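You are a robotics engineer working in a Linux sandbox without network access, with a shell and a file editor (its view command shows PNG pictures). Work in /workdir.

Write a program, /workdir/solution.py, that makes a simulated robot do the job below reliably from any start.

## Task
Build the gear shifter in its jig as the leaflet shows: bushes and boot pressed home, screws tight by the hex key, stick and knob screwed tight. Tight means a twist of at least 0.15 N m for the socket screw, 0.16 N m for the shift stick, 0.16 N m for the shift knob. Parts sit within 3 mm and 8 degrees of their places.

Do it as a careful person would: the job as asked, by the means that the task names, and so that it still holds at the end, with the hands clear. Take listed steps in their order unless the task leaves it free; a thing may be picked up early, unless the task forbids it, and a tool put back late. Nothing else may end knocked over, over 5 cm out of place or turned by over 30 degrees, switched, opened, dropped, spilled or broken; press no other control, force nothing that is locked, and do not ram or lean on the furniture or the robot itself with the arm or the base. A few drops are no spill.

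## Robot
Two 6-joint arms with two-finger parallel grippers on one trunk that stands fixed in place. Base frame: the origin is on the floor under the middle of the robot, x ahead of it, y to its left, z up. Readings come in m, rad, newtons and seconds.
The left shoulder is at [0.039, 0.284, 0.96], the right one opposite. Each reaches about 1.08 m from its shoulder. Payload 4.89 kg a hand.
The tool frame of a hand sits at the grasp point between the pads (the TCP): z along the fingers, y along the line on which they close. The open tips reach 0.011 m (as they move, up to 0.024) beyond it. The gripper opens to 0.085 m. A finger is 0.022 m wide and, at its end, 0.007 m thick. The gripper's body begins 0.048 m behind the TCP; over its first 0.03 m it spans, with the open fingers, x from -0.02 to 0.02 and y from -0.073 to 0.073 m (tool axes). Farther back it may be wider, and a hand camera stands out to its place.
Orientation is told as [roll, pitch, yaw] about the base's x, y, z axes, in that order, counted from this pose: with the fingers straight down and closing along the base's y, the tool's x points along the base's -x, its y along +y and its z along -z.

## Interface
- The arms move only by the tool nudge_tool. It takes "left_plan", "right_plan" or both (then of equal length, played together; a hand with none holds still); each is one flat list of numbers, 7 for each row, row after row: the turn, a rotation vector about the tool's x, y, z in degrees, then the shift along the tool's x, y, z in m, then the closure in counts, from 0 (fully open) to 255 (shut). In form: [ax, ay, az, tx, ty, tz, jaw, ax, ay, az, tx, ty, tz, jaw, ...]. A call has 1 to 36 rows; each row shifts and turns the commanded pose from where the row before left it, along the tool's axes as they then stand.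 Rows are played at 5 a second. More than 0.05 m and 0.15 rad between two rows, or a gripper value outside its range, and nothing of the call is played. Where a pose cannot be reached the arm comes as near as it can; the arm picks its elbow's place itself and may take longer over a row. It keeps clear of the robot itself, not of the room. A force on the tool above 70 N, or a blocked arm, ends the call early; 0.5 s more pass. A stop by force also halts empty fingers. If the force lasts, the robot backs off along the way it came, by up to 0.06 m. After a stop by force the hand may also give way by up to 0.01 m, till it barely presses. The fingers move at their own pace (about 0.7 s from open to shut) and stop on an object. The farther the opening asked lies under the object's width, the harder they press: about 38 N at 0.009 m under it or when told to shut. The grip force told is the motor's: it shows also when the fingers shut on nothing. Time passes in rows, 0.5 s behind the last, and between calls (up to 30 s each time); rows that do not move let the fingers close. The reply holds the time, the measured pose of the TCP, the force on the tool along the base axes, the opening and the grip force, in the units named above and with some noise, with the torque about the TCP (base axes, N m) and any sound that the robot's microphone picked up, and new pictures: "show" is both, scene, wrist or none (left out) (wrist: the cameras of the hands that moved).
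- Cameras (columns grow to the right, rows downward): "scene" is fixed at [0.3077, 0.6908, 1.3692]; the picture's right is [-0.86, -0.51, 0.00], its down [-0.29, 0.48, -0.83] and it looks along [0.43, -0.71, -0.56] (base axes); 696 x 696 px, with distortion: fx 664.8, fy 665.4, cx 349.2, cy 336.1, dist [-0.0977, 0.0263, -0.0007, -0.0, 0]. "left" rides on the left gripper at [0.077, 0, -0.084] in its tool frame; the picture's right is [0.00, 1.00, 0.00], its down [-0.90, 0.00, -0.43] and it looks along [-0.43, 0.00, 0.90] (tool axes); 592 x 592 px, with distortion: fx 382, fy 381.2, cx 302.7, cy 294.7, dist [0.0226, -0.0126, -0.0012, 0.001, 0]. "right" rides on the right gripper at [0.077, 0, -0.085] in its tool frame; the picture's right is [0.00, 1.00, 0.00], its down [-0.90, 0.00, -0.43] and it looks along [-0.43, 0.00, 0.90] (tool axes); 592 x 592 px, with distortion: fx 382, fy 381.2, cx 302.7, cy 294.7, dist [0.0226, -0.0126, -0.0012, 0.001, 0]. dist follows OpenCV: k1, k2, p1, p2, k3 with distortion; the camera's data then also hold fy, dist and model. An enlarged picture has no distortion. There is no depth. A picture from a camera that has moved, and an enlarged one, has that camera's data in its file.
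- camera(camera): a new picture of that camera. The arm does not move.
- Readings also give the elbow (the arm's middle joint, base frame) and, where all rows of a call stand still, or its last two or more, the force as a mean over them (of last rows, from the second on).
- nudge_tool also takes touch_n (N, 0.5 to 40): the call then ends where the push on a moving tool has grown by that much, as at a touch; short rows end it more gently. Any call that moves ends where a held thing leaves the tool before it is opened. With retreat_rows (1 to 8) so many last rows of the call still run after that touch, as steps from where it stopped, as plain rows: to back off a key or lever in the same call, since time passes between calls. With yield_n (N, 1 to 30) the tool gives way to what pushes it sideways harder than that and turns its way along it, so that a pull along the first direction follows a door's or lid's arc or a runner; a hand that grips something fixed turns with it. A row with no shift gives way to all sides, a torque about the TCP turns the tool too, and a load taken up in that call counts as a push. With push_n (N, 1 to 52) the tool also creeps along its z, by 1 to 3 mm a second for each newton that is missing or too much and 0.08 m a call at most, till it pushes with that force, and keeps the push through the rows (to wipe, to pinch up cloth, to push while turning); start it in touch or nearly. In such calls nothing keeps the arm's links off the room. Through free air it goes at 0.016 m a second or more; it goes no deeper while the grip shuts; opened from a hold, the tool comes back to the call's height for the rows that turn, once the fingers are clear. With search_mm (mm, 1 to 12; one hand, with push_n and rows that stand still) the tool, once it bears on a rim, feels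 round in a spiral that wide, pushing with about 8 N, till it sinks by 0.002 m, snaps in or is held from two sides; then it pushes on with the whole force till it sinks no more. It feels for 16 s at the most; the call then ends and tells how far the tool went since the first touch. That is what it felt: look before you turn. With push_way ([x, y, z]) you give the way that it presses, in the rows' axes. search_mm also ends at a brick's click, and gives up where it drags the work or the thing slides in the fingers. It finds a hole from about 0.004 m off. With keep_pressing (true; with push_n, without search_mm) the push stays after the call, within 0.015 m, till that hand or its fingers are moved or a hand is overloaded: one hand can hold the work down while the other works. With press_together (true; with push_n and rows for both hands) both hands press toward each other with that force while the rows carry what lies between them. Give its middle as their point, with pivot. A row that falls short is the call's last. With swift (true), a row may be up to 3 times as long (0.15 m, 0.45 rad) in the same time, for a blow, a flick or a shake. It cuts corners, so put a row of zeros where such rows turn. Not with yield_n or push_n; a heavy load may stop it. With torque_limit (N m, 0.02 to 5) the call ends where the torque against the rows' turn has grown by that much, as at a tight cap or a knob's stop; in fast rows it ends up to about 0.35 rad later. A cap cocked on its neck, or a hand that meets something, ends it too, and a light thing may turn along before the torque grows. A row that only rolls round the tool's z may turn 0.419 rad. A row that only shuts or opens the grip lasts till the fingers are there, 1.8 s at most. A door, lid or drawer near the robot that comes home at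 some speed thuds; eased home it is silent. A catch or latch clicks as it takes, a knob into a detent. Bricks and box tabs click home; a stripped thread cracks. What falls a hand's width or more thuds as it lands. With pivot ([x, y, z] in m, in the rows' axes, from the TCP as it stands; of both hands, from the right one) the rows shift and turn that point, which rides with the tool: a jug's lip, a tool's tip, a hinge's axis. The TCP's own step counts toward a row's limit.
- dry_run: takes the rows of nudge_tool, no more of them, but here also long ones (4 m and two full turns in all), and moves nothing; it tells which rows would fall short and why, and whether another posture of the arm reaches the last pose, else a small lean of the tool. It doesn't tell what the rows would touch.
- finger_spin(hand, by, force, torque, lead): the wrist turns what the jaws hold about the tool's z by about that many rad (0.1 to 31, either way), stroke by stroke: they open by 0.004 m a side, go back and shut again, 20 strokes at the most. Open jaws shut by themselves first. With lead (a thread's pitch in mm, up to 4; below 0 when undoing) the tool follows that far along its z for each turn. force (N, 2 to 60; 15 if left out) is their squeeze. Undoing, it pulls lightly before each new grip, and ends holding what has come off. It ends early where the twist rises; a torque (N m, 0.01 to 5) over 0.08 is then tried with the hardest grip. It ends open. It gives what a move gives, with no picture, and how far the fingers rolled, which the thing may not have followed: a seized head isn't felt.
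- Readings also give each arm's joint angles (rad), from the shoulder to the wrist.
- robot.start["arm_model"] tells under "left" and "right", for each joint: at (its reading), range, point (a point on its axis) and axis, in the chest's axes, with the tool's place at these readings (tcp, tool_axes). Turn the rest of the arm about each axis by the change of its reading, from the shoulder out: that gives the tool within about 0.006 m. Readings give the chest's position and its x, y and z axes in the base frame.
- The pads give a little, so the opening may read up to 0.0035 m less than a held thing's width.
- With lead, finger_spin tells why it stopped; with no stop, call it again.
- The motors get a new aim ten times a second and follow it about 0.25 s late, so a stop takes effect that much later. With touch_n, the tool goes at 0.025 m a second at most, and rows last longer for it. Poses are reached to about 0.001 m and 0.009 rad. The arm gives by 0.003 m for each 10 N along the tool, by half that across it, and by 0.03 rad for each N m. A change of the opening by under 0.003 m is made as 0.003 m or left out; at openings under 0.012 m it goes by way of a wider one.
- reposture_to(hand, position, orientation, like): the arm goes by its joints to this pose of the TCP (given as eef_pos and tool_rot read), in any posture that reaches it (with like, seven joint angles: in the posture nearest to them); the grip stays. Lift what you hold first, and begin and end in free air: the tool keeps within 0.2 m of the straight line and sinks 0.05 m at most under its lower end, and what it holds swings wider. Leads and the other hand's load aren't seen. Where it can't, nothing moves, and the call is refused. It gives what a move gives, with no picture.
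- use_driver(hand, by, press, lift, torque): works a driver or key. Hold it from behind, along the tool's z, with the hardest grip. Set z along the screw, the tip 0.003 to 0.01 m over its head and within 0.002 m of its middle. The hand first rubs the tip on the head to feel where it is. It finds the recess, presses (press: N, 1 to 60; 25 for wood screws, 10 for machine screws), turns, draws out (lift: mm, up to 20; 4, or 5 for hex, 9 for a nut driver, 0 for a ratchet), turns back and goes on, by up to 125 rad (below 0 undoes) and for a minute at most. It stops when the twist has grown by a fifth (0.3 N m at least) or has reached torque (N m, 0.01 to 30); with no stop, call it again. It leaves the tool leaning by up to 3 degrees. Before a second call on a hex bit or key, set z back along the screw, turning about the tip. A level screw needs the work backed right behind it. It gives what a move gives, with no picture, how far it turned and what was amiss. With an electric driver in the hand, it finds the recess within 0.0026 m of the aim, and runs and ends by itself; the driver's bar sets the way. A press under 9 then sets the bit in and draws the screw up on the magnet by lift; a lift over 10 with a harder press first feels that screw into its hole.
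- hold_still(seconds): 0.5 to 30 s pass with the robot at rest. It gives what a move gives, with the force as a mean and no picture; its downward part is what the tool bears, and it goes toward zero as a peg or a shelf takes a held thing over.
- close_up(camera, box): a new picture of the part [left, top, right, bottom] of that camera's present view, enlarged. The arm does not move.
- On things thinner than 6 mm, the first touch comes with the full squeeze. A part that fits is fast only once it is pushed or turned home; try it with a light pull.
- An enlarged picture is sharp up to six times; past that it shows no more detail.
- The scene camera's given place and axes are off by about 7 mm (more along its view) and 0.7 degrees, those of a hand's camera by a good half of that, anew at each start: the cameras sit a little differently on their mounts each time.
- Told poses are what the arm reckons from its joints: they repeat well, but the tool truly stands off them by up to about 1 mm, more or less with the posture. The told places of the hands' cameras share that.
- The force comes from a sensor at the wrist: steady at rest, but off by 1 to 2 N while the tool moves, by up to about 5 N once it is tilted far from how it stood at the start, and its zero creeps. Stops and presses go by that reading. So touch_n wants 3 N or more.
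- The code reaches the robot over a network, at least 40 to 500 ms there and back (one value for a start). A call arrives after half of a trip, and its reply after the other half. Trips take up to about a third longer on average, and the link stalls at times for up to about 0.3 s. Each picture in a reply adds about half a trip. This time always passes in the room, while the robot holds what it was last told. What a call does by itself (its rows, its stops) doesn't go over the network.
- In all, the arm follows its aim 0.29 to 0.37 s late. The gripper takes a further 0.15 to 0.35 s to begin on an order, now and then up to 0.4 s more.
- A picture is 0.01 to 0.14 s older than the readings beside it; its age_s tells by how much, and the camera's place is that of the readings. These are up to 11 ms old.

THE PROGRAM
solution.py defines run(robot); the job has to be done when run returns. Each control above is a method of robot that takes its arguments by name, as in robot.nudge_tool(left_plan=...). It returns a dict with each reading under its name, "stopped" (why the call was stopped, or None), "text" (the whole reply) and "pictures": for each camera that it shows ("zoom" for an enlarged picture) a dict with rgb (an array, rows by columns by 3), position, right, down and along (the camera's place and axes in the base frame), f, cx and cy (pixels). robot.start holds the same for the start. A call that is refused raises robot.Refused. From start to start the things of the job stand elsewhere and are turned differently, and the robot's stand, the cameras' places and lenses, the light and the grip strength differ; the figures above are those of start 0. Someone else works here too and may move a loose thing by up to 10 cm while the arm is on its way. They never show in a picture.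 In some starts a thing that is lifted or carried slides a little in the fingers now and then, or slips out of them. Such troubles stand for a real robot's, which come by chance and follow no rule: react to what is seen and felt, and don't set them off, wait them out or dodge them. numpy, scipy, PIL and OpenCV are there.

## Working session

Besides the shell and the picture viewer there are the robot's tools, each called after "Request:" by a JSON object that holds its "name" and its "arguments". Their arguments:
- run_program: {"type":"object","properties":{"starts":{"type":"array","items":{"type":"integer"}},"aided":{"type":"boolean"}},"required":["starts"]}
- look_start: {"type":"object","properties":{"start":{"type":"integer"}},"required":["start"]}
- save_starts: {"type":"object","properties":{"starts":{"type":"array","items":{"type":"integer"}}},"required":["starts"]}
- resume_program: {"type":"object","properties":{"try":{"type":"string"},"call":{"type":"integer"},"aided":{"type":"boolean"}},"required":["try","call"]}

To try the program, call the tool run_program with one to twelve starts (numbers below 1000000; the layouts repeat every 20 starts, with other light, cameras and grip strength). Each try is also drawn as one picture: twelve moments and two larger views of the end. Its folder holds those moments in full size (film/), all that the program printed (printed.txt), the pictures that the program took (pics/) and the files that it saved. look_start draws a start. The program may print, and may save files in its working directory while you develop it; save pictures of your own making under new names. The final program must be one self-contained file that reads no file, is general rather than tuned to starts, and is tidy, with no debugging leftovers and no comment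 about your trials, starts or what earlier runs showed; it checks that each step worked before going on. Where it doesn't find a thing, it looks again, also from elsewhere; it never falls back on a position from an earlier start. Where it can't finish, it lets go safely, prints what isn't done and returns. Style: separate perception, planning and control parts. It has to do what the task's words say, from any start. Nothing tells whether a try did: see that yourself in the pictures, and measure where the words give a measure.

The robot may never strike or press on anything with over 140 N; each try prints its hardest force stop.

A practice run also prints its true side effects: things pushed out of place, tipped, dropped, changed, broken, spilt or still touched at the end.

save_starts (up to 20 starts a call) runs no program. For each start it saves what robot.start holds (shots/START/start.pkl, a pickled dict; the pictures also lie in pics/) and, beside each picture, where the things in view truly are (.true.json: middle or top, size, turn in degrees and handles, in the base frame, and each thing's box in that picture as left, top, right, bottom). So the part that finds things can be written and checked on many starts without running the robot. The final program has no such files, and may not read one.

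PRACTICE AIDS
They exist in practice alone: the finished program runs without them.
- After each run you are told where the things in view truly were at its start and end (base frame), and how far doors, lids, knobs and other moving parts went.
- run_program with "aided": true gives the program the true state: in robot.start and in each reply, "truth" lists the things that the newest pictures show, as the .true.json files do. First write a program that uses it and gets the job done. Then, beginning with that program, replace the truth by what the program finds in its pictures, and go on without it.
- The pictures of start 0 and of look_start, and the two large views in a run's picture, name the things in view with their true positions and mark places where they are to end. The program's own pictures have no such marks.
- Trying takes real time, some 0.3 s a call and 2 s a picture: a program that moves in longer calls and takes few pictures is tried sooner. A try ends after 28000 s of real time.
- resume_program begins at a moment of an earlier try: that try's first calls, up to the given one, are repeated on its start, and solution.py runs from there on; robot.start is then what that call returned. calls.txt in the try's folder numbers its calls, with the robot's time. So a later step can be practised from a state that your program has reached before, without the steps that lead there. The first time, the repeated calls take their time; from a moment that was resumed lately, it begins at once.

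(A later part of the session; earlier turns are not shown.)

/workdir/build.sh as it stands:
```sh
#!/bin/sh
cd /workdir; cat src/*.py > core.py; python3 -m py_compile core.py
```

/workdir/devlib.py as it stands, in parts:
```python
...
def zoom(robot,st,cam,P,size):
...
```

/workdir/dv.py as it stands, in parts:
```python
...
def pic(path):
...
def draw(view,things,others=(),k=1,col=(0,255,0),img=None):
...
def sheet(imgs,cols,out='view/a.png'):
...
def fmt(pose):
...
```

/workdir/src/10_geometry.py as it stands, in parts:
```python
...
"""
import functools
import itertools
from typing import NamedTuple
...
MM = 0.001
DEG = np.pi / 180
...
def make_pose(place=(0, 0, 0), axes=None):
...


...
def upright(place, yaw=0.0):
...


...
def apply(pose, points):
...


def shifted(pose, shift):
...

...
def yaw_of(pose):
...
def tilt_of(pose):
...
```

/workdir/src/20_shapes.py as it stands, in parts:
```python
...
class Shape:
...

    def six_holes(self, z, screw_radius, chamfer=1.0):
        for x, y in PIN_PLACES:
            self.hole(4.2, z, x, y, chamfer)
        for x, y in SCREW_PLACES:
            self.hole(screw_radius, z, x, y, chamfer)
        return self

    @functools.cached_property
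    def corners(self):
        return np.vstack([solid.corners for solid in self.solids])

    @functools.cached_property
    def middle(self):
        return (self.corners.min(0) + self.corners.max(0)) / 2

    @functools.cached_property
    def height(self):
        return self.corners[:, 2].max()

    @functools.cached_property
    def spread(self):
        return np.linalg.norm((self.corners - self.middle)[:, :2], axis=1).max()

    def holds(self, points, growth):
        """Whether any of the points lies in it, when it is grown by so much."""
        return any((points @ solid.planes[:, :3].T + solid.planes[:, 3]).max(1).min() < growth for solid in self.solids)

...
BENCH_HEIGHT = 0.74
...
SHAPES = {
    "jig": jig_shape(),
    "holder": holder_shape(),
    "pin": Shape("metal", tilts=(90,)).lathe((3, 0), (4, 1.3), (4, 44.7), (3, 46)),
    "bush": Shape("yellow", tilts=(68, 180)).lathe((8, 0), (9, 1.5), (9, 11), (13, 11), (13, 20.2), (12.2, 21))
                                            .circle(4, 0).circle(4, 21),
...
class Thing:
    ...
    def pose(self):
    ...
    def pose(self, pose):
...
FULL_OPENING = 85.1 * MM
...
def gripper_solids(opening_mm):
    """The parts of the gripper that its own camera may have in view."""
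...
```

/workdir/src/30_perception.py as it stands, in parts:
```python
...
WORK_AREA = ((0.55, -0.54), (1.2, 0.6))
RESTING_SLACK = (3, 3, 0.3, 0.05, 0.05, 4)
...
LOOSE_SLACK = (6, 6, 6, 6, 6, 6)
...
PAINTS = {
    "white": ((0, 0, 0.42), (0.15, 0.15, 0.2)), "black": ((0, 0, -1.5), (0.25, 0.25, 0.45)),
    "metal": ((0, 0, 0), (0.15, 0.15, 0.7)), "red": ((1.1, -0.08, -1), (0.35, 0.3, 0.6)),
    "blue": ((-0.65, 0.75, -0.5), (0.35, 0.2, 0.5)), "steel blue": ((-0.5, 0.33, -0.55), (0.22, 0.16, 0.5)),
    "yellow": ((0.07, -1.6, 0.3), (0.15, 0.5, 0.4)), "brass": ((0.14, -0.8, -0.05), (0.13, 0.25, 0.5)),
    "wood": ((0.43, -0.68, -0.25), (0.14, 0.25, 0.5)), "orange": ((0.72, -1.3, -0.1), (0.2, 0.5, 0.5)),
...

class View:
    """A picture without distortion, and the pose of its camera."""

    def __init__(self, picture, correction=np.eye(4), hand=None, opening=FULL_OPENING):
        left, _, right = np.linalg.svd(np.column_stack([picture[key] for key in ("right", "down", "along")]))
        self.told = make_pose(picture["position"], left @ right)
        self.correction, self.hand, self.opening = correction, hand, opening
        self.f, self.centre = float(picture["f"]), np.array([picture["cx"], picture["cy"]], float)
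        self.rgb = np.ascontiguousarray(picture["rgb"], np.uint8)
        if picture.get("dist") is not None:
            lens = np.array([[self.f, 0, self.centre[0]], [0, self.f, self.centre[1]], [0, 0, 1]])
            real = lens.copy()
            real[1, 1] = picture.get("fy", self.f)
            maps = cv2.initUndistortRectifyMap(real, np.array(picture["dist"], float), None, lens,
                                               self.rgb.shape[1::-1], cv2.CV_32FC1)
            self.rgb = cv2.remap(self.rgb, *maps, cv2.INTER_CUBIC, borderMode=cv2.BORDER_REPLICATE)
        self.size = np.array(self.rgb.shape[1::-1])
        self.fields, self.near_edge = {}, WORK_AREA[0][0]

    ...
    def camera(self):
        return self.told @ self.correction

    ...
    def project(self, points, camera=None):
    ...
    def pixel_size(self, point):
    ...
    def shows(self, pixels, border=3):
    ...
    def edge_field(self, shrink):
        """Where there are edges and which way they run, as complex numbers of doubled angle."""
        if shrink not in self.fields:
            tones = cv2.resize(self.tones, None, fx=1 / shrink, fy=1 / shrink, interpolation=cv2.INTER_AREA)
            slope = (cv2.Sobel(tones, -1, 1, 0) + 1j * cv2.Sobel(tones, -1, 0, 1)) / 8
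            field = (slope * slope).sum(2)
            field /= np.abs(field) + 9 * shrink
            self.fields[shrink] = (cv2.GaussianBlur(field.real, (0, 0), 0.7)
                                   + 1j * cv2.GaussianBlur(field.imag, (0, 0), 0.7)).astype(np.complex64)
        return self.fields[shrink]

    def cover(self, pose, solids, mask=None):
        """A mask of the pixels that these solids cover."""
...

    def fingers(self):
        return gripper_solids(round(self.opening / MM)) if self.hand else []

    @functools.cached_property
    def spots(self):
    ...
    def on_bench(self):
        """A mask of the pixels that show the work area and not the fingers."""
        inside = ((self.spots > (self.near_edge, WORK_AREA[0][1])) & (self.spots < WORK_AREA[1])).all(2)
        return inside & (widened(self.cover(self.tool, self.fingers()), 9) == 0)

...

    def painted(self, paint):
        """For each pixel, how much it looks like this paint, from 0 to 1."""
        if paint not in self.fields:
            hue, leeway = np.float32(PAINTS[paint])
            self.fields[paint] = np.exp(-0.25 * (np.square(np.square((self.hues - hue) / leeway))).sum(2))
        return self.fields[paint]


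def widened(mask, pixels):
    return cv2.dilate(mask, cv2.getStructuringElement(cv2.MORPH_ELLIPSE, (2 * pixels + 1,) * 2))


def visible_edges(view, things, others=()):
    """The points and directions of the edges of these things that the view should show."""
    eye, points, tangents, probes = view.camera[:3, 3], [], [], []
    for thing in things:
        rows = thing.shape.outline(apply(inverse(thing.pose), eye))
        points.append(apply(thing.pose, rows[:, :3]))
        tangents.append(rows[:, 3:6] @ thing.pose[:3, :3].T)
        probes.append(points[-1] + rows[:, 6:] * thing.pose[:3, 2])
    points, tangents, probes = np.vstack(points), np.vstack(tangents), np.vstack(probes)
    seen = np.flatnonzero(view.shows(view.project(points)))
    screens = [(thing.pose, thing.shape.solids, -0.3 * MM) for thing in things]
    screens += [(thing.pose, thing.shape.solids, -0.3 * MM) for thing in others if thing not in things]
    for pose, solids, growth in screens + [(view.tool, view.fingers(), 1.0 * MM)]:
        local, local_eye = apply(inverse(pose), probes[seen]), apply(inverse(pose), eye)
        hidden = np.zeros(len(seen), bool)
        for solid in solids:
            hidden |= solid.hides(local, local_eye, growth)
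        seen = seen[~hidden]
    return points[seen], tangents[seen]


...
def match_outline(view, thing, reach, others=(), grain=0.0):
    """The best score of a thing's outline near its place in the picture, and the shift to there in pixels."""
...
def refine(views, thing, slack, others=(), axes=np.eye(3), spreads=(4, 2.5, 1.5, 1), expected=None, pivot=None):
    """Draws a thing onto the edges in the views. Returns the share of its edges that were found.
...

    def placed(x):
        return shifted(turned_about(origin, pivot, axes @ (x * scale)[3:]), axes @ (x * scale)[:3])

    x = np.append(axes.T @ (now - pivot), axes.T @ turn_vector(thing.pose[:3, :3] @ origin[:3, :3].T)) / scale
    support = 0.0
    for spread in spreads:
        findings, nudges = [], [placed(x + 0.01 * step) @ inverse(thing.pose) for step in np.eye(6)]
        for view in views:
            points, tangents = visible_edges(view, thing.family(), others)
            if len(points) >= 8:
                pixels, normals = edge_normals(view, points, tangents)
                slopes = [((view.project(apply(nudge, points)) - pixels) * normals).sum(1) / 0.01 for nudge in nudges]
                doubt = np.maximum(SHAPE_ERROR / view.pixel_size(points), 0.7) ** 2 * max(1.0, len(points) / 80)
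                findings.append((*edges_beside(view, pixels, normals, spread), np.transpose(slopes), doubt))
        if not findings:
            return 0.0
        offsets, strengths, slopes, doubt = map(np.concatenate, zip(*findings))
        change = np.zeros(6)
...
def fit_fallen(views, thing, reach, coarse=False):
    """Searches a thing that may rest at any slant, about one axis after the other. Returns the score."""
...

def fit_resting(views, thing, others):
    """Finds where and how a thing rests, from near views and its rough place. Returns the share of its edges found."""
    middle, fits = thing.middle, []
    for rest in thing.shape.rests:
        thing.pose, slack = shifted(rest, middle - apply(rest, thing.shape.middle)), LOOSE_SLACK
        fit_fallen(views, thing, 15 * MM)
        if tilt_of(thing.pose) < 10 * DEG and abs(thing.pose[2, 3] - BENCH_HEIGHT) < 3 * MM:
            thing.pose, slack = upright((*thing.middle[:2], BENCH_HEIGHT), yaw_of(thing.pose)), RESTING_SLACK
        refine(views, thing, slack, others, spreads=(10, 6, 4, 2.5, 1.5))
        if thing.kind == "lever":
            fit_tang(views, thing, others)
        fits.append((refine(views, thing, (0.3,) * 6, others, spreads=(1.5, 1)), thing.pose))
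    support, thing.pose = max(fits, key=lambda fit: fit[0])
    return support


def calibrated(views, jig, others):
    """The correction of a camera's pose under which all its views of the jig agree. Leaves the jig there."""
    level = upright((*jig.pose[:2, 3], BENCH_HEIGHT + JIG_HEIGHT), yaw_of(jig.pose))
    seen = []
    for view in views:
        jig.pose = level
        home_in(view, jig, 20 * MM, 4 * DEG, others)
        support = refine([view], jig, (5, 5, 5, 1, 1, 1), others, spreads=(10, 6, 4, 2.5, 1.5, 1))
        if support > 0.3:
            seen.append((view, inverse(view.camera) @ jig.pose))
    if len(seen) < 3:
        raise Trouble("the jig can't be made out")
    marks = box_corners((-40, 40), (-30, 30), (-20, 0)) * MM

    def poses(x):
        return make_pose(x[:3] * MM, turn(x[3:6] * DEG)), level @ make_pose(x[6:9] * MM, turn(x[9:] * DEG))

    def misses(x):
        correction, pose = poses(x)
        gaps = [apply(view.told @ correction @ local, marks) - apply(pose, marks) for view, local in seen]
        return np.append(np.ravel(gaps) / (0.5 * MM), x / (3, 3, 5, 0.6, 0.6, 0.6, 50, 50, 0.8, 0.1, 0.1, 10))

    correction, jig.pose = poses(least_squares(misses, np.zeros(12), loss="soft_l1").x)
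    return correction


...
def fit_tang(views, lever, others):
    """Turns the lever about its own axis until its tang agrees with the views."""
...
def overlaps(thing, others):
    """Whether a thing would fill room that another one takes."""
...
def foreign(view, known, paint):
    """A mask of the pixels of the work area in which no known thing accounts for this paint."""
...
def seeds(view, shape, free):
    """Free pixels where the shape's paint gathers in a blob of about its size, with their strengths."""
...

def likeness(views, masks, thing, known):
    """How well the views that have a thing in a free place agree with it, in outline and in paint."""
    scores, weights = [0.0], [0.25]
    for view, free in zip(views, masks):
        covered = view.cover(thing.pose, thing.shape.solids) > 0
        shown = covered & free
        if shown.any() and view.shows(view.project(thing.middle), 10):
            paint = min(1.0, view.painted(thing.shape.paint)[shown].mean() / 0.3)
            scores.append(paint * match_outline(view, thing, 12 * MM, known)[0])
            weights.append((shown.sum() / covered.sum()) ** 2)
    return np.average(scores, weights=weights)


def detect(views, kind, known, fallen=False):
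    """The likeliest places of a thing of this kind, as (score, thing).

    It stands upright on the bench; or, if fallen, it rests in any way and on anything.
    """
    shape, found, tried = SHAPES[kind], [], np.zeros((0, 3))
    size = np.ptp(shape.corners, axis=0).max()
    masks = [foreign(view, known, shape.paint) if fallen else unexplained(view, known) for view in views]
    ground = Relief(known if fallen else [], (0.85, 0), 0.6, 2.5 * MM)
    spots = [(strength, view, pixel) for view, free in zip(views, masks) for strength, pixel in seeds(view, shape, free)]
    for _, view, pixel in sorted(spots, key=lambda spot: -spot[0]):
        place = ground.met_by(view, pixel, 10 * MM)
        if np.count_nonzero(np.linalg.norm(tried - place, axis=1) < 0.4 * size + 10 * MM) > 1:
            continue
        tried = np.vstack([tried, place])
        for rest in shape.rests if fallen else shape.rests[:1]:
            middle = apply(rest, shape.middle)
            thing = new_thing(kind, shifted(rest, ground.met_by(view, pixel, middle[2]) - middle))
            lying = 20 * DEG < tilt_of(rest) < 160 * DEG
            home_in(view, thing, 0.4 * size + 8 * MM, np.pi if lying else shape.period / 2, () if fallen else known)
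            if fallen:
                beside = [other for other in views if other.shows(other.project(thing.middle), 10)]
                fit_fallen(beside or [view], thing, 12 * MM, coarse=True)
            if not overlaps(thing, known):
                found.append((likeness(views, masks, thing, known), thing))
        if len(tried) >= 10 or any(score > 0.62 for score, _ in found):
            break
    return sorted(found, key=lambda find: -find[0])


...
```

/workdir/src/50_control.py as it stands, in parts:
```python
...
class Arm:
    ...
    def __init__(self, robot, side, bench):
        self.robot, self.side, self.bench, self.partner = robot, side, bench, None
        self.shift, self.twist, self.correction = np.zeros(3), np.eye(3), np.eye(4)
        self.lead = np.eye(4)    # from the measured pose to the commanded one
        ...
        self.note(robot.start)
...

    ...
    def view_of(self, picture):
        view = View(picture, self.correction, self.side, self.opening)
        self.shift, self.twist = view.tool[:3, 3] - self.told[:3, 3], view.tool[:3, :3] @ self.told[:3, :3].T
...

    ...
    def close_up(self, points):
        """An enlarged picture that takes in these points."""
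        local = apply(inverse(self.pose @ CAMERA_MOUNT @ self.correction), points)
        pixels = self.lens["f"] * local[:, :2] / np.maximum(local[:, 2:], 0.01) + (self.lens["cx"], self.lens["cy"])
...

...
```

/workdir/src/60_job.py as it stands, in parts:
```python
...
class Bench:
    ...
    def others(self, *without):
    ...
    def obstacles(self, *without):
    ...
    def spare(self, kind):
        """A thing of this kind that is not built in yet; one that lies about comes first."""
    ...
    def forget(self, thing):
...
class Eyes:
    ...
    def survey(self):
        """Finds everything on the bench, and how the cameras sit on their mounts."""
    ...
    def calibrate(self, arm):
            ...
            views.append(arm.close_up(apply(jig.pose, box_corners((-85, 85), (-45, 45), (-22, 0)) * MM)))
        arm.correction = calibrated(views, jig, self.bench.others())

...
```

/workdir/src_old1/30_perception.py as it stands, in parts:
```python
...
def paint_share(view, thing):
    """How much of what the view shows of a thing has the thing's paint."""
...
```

View /workdir/view/a.png

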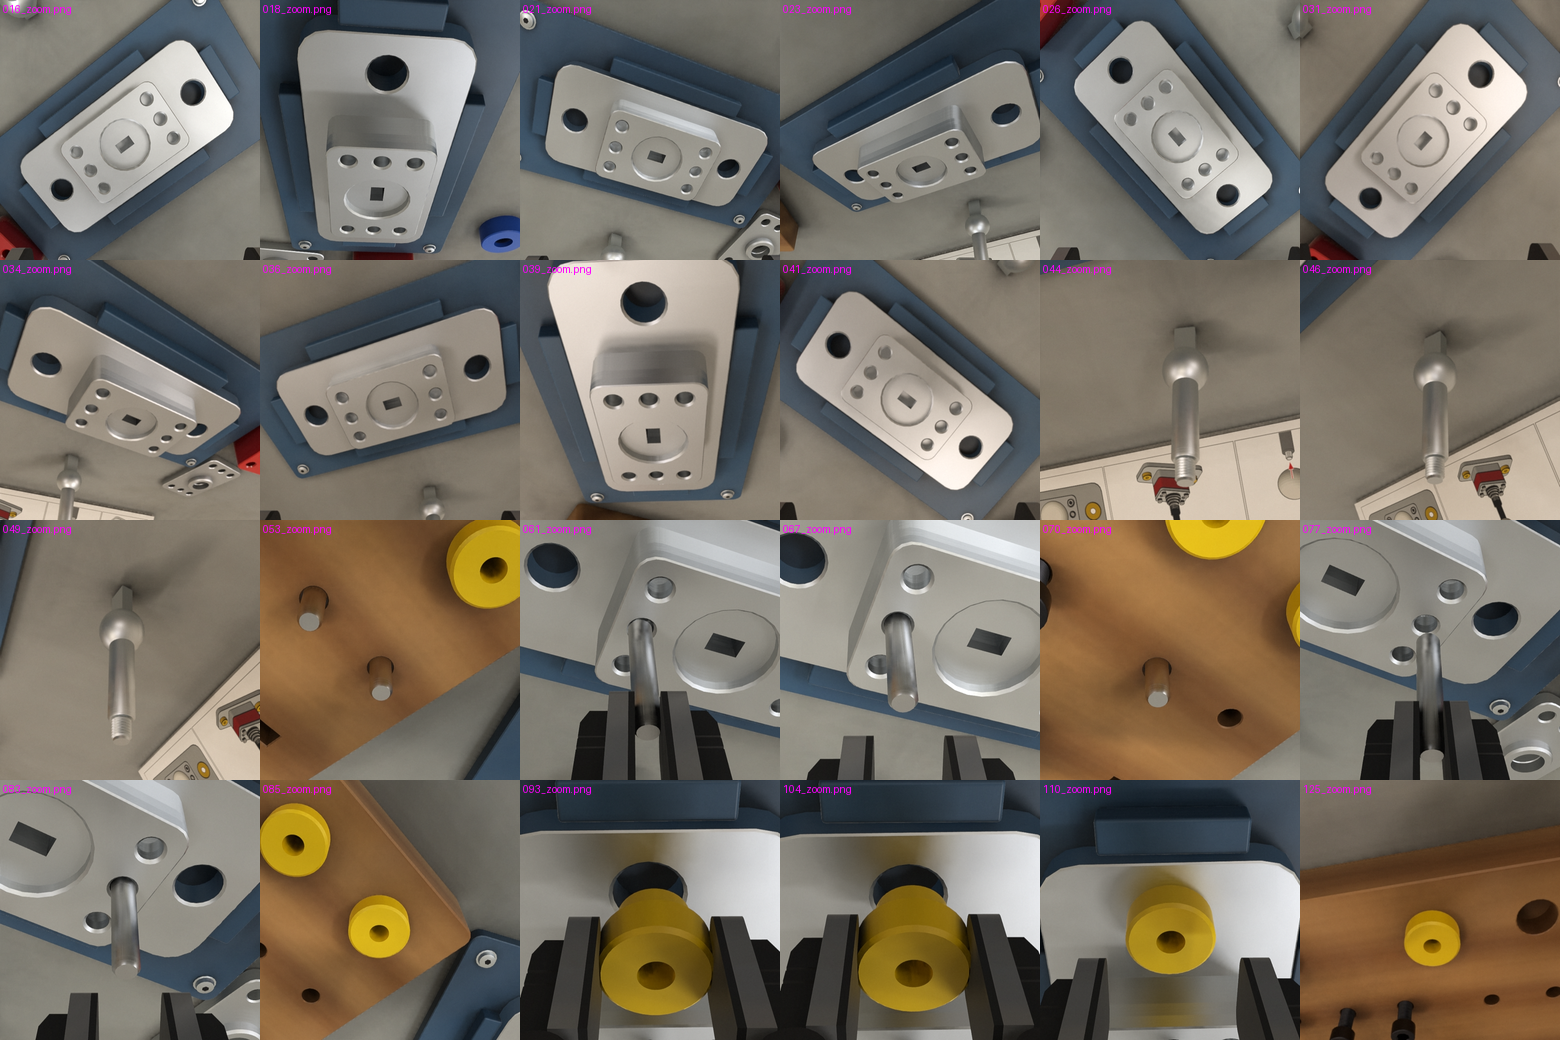

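```bash
cd /workdir && cat > ed.py <<'E'
def sub(path, old, new):
    path='src/'+path; s=open(path).read(); assert s.count(old)==1, (s.count(old), old[:70]); open(path,'w').write(s.replace(old,new))
def span(path, start, end, new):
    path='src/'+path; s=open(path).read(); assert s.count(start)==1, (s.count(start), start); a=s.index(start); b=s.index(end,a+1) if end else len(s)
    open(path,'w').write(s[:a]+new+s[b:])
G,S,P,L,K,J='10_geometry.py','20_shapes.py','30_perception.py','40_planning.py','50_control.py','60_job.py'
E
python3 - <<'E'
from ed import *
sub(G,'import functools\n','import copy\nimport functools\n')
span(P,'class View:','        self.f, self.centre','''class Optics:
    """What is learnt of a hand's camera: how it sits on its mount, how it shows the bench, and where that begins."""

    def __init__(self):
        self.correction, self.grey, self.near_edge = np.eye(4), None, WORK_AREA[0][0]


class View:
    """A picture of a hand's camera without its distortion, and the camera's pose."""

    def __init__(self, picture, optics, opening=FULL_OPENING):
        left, _, right = np.linalg.svd(np.column_stack([picture[key] for key in ("right", "down", "along")]))
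        self.told = make_pose(picture["position"], left @ right)
        self.optics, self.fingers = optics, gripper_solids(round(opening / MM))
''')
sub(P,'self.fields, self.near_edge = {}, WORK_AREA[0][0]','self.fields, self.focus = {}, np.ones((1, 1), np.float32)')
sub(P,'return self.told @ self.correction','return self.told @ self.optics.correction')
sub(P,'''            field /= np.abs(field) + 9 * shrink
''','''            field *= cv2.resize(self.focus, field.shape[::-1]) / (np.abs(field) + 9 * shrink)
''')
sub(P,'''    def fingers(self):
        return gripper_solids(round(self.opening / MM)) if self.hand else []

''','')
sub(P,'(self.near_edge, WORK_AREA[0][1])','(self.optics.near_edge, WORK_AREA[0][1])')
sub(P,'self.cover(self.tool, self.fingers())','self.cover(self.tool, self.fingers)')
sub(P,'(view.tool, view.fingers(), 1.0 * MM)','(view.tool, view.fingers, 1.0 * MM)')
span(P,'    @functools.cached_property\n    def hues(self):','    def painted(self','''    @functools.cached_property
    def hues(self):
        """The picture in the terms of PAINTS. The bench is the commonest grey in a camera's first such picture."""
        tones = np.log(cv2.GaussianBlur(self.rgb.astype(np.float32), (0, 0), 0.7) + 4)
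        hues = np.dstack([tones[..., 0] - tones[..., 1], tones[..., 2] - tones[..., 1], tones[..., 1]])
        greys = hues[self.on_bench & (np.abs(hues[..., :2]) < (0.3, 0.45)).all(2) & (self.rgb[..., 1] > 70)]
        if self.optics.grey is None:
            self.optics.grey = np.median(greys if len(greys) else hues.reshape(-1, 3), axis=0)
        wide = self.f < 0.75 * self.size[0] and len(greys) > 0.4 * self.size.prod()
        return hues - (np.median(greys, axis=0) if wide else self.optics.grey)

''')
sub(P,'''        return self.fields[paint]

''','''        return self.fields[paint]

    def focused(self, paint, free):
        """This view with its edges weakened, but for those beside free pixels of this paint."""
        beside = widened(np.minimum(2 * self.painted(paint), 1) * free, int(2 + self.f / 400))
        view = copy.copy(self)
        view.fields, view.focus = {}, np.float32(0.3 + 0.7 * beside)
        return view

''')
span(P,'def fit_resting(views','def calibrated(','''def fit_resting(views, thing, others):
    """Finds where and how a thing rests, from near views and its rough place. Returns how sure that is, from 0 to 1."""
    middle, paint, fits = thing.middle, thing.shape.paint, []
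    known = [other for other in others if other is not thing]
    focused = [view.focused(paint, foreign(view, known, paint)) for view in views]
    for rest in thing.shape.rests:
        thing.pose, slack = shifted(rest, middle - apply(rest, thing.shape.middle)), LOOSE_SLACK
        fit_fallen(focused, thing, 15 * MM)
        if tilt_of(thing.pose) < 10 * DEG and abs(thing.pose[2, 3] - BENCH_HEIGHT) < 3 * MM:
            thing.pose, slack = upright((*thing.middle[:2], BENCH_HEIGHT), yaw_of(thing.pose)), RESTING_SLACK
        refine(views, thing, slack, others, spreads=(10, 6, 4, 2.5, 1.5))
        if thing.kind == "lever":
            fit_tang(views, thing, others)
        support = refine(views, thing, (0.3,) * 6, others, spreads=(1.5, 1))
        fits.append((support * np.mean([paint_share(view, thing) for view in views]) * (not overlaps(thing, known)), thing.pose))
    sureness, thing.pose = max(fits, key=lambda fit: fit[0])
    return sureness


''')
span(P,'def likeness(views','def detect(views','''def paint_share(view, thing, free=True):
    """Whether the free pixels that a thing covers have its paint, from 0 to 1."""
    shown = (view.cover(thing.pose, thing.shape.solids) > 0) & free
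    return min(1.0, view.painted(thing.shape.paint)[shown].mean() / 0.3) if shown.any() else 0.0


def likeness(views, masks, thing, known):
    """How well the views that have a thing in a free place agree with it, in outline and in paint."""
    scores, weights = [0.0], [0.25]
    for view, free in zip(views, masks):
        covered = view.cover(thing.pose, thing.shape.solids) > 0
        if (covered & free).any() and view.shows(view.project(thing.middle), 10):
            scores.append(paint_share(view, thing, free) * match_outline(view, thing, 12 * MM, known)[0])
            weights.append(free[covered].mean() ** 2)
    return np.average(scores, weights=weights)


''')
sub(P,'''    spots = [(strength, view, pixel) for view, free in zip(views, masks) for strength, pixel in seeds(view, shape, free)]
    for _, view, pixel in sorted(spots, key=lambda spot: -spot[0]):
''','''    focused = [view.focused(shape.paint, free) for view, free in zip(views, masks)] if fallen else views
    spots = [(strength, focus, pixel) for view, focus, free in zip(views, focused, masks)
             for strength, pixel in seeds(view, shape, free)]
    for _, view, pixel in sorted(spots, key=lambda spot: -spot[0]):
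''')
sub(P,'beside = [other for other in views if','beside = [other for other in focused if')
sub(K,'self.shift, self.twist, self.correction = np.zeros(3), np.eye(3), np.eye(4)','self.shift, self.twist, self.optics = np.zeros(3), np.eye(3), Optics()')
sub(K,'View(picture, self.correction, self.side, self.opening)','View(picture, self.optics, self.opening)')
sub(K,'CAMERA_MOUNT @ self.correction)','CAMERA_MOUNT @ self.optics.correction)')
sub(J,'arm.correction = calibrated(','arm.optics.correction = calibrated(')
sub(J,'''        for view in views:
            view.correction = self.arms[view.hand].correction
''','')
E
./build.sh; cat > t22.py <<'E'
from dv import *
def load(path):
    job,n,extra=pickle.load(open(path,'rb'))
    for t in job.bench.obstacles(): t.shape=C.SHAPES[t.kind]
    for a in job.arms.values():
        if not hasattr(a,'optics'): a.optics=Optics(); a.optics.correction=a.correction
    return job
def V(job,run,*ns,side=None):
    out=[]
    for n in ns:
        f=glob.glob(f'runs/{run}/pics/{n:03d}_*.png')[0]
        sd=side or ('left' if 'left' in f else 'right')
        out.append(View(pic(f),job.arms[sd].optics))
    return out
if __name__=='__main__':
    imgs=[]
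    for run in ('014_start3','014_start7','014_start18'):
        job=load(f'runs/{run}/survey.pkl'); lv=job.bench.spare('lever'); print(fmt(lv.pose))
        for f in sorted(glob.glob(f'runs/{run}/pics/0[01][1-9]_[lr]*.png')): V(job,run,int(f.split('/')[-1][:3]))[0].hues
        zs=sorted(glob.glob(f'runs/{run}/pics/*zoom.png'))[10:13]; ns=[int(z.split('/')[-1][:3]) for z in zs]
        sd=[l.split()[-1] for l in open(f'runs/{run}/log.txt') if 'close_up' in l][10]
        views=V(job,run,*ns,side=sd); t0=time.time()
        lv.pose=shifted(upright(lv.pose[:3,3]),(0.007,-0.006,0))
        s=fit_resting(views,lv,job.bench.others()); print(run,'%.2f'%s,fmt(lv.pose),'%.1fs'%(time.time()-t0))
    run='014_start3'; job=load(f'runs/{run}/s11_screw.pkl'); b=job.bench
    b.forget(b.spare('screw'))
    for a in job.arms.values(): a.optics.near_edge=0.646
    for ns in ((293,295,298,300),(282,284),(304,306,309,311),(314,316,320,322)):
        views=V(job,run,*ns); t0=time.time()
        f=detect(views,'screw',b.others(),True)
        print(ns,'%.1fs'%(time.time()-t0),[('%.2f'%s,(t.middle*1000).round(),round(tilt_of(t.pose)/DEG)) for s,t in f[:4]])
        if len(ns)==2:
            th=f[0][1]; s=fit_resting(views,th,b.others()); print('%.2f'%s,fmt(th.pose),th.middle)
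            imgs+=[draw(v,[th],b.others(),k=3)[max(0,int(v.project(th.middle)[1]*3)-200):,max(0,int(v.project(th.middle)[0]*3)-200):][:400,:400] for v in views]
    sheet(imgs,2)
E
python3 t22.py
```

```text
(1007.0 9.2 740.5 | -0.3 0.2 81.0)
014_start3 0.65 (1007.0 9.2 740.5 | -0.3 0.2 81.0) 3.9s
(822.9 -406.4 741.0 | -0.0 0.1 10.9)
014_start7 0.60 (822.9 -406.4 741.0 | -0.1 0.1 10.9) 3.7s
(770.5 -416.4 740.0 | -0.0 -0.0 52.0)
014_start18 0.59 (770.5 -416.4 740.1 | -0.0 -0.0 52.1) 3.7s
(293, 295, 298, 300) 5.7s [('0.43', array([850., -60., 785.]), 23), ('0.43', array([855., -67., 765.]), 90), ('0.42', array([854., -68., 766.]), 90), ('0.42', array([855., -67., 766.]), 90)]
(282, 284) 4.3s [('0.43', array([854., -66., 765.]), 86), ('0.42', array([854., -66., 765.]), 90), ('0.32', array([860., -44., 788.]), 0), ('0.32', array([860., -44., 790.]), 0)]
0.00 (845.6 -20.8 704.5 | 31.9 18.5 -6.6) [ 0.85112582 -0.03555942  0.72586877]
(304, 306, 309, 311) 5.4s [('0.46', array([855., -68., 763.]), 80), ('0.46', array([855., -68., 763.]), 80), ('0.45', array([855., -67., 763.]), 76), ('0.45', array([854., -68., 764.]), 80)]
(314, 316, 320, 322) 5.9s [('0.38', array([854., -67., 763.]), 82), ('0.30', array([872., -86., 767.]), 109), ('0.24', array([922., -39., 792.]), 40), ('0.20', array([ 808., -168.,  799.]), 12)]
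```

View /workdir/view/a.png

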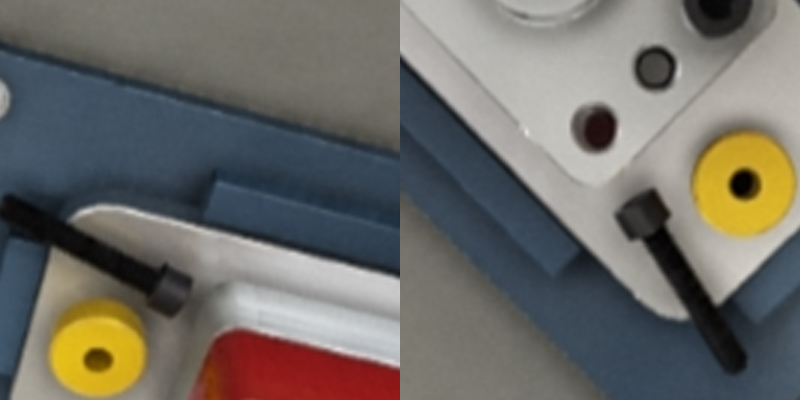

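```bash
cd /workdir && cat > t23.py <<'E'
from t22 import *
run='014_start3'; job=load(f'runs/{run}/s11_screw.pkl'); b=job.bench
b.forget(b.spare('screw'))
views=V(job,run,282,284)
f=detect(views,'screw',b.others(),True); th=f[0][1]; print(fmt(th.pose))
known=b.others(); middle=th.middle
focused=[v.focused('black',foreign(v,known,'black')) for v in views]
ol=C.locate
def loc(v,t,p,r,g):
    s=ol(v,t,p,r,g); print('   ',len(p),'%.1f %.1f -> %.2f'%(r/MM,g/MM,s),(t.middle*1000).round(1),round(tilt_of(t.pose)/DEG)); return s
C.locate=loc
for rest in th.shape.rests:
    th.pose=shifted(rest,middle-apply(rest,th.shape.middle))
    C.fit_fallen(focused,th,15*MM)
    print(refine(views,th,LOOSE_SLACK,known,spreads=(10,6,4,2.5,1.5)),fmt(th.pose),th.middle,overlaps(th,known),[paint_share(v,th) for v in views])
sheet([(v.focus*255).astype(np.uint8)[...,None].repeat(3,2) for v in focused],2)
E
python3 t23.py
```

```text
(848.4 -92.3 762.8 | 86.0 0.0 168.3)
    1 15.0 1.5 -> 0.12 [865.8 -64.9 769.1] 0
    13 10.0 1.5 -> 0.15 [864.3 -64.9 772. ] 0
    13 6.7 1.5 -> 0.24 [857.7 -58.2 774.6] 38
    7 6.0 0.8 -> 0.28 [856.2 -58.2 775.4] 38
    7 4.0 0.8 -> 0.30 [856.2 -58.2 774.6] 38
    7 3.4 0.8 -> 0.32 [856.2 -57.4 774.6] 35
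    7 3.4 0.5 -> 0.33 [855.7 -57.4 774.2] 35
    7 2.2 0.5 -> 0.32 [856.2 -57.  773.7] 35
    7 1.9 0.5 -> 0.33 [856.2 -57.4 773.7] 33
0.0 (845.6 -20.8 704.5 | 31.9 18.5 -6.6) [ 0.85112582 -0.03555942  0.72586877] True [np.float32(0.33851412), np.float32(0.89524615)]
    59 15.0 1.5 -> 0.45 [853.8 -66.4 764.6] 86
    13 10.0 1.5 -> 0.45 [853.8 -66.4 764.6] 86
    1 6.7 1.5 -> 0.45 [853.8 -66.4 764.6] 86
    7 6.0 0.8 -> 0.46 [853.8 -66.4 764.6] 86
    7 4.0 0.8 -> 0.46 [853.8 -66.4 764.6] 86
    1 3.4 0.8 -> 0.46 [853.8 -66.4 764.6] 86
    7 3.4 0.5 -> 0.48 [854.2 -66.  764.2] 86
    7 2.2 0.5 -> 0.48 [854.2 -66.4 764.2] 86
    1 1.9 0.5 -> 0.46 [854.2 -66.4 764.2] 86
0.6715208304098279 (854.8 -83.3 755.1 | 80.6 0.4 171.3) [ 0.8587185  -0.0574697   0.75947261] True [1.0, np.float32(0.9663709)]
```

```bash
cd /workdir && python3 - <<'E'
from ed import *
sub(P,'''        refine(views, thing, slack, others, spreads=(10, 6, 4, 2.5, 1.5))
''','''        refine(views, thing, slack, others, spreads=np.geomspace(max(1.2 * MM / views[0].pixel_size(middle), 1.5), 1.5, 4))
''')
E
./build.sh; python3 t22.py | tail -5
```

```text
(293, 295, 298, 300) 5.8s [('0.43', array([850., -60., 785.]), 23), ('0.43', array([855., -67., 765.]), 90), ('0.42', array([854., -68., 766.]), 90), ('0.42', array([855., -67., 766.]), 90)]
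(282, 284) 4.3s [('0.43', array([854., -66., 765.]), 86), ('0.42', array([854., -66., 765.]), 90), ('0.32', array([860., -44., 788.]), 0), ('0.32', array([860., -44., 790.]), 0)]
0.74 (848.4 -92.1 761.3 | 84.8 -0.1 167.6) [ 0.85403843 -0.06634423  0.76373296]
(304, 306, 309, 311) 5.5s [('0.46', array([855., -68., 763.]), 80), ('0.46', array([855., -68., 763.]), 80), ('0.45', array([855., -67., 763.]), 76), ('0.45', array([854., -68., 764.]), 80)]
(314, 316, 320, 322) 5.4s [('0.38', array([854., -67., 763.]), 82), ('0.30', array([872., -86., 767.]), 109), ('0.24', array([922., -39., 792.]), 40), ('0.20', array([ 808., -168.,  799.]), 12)]
```

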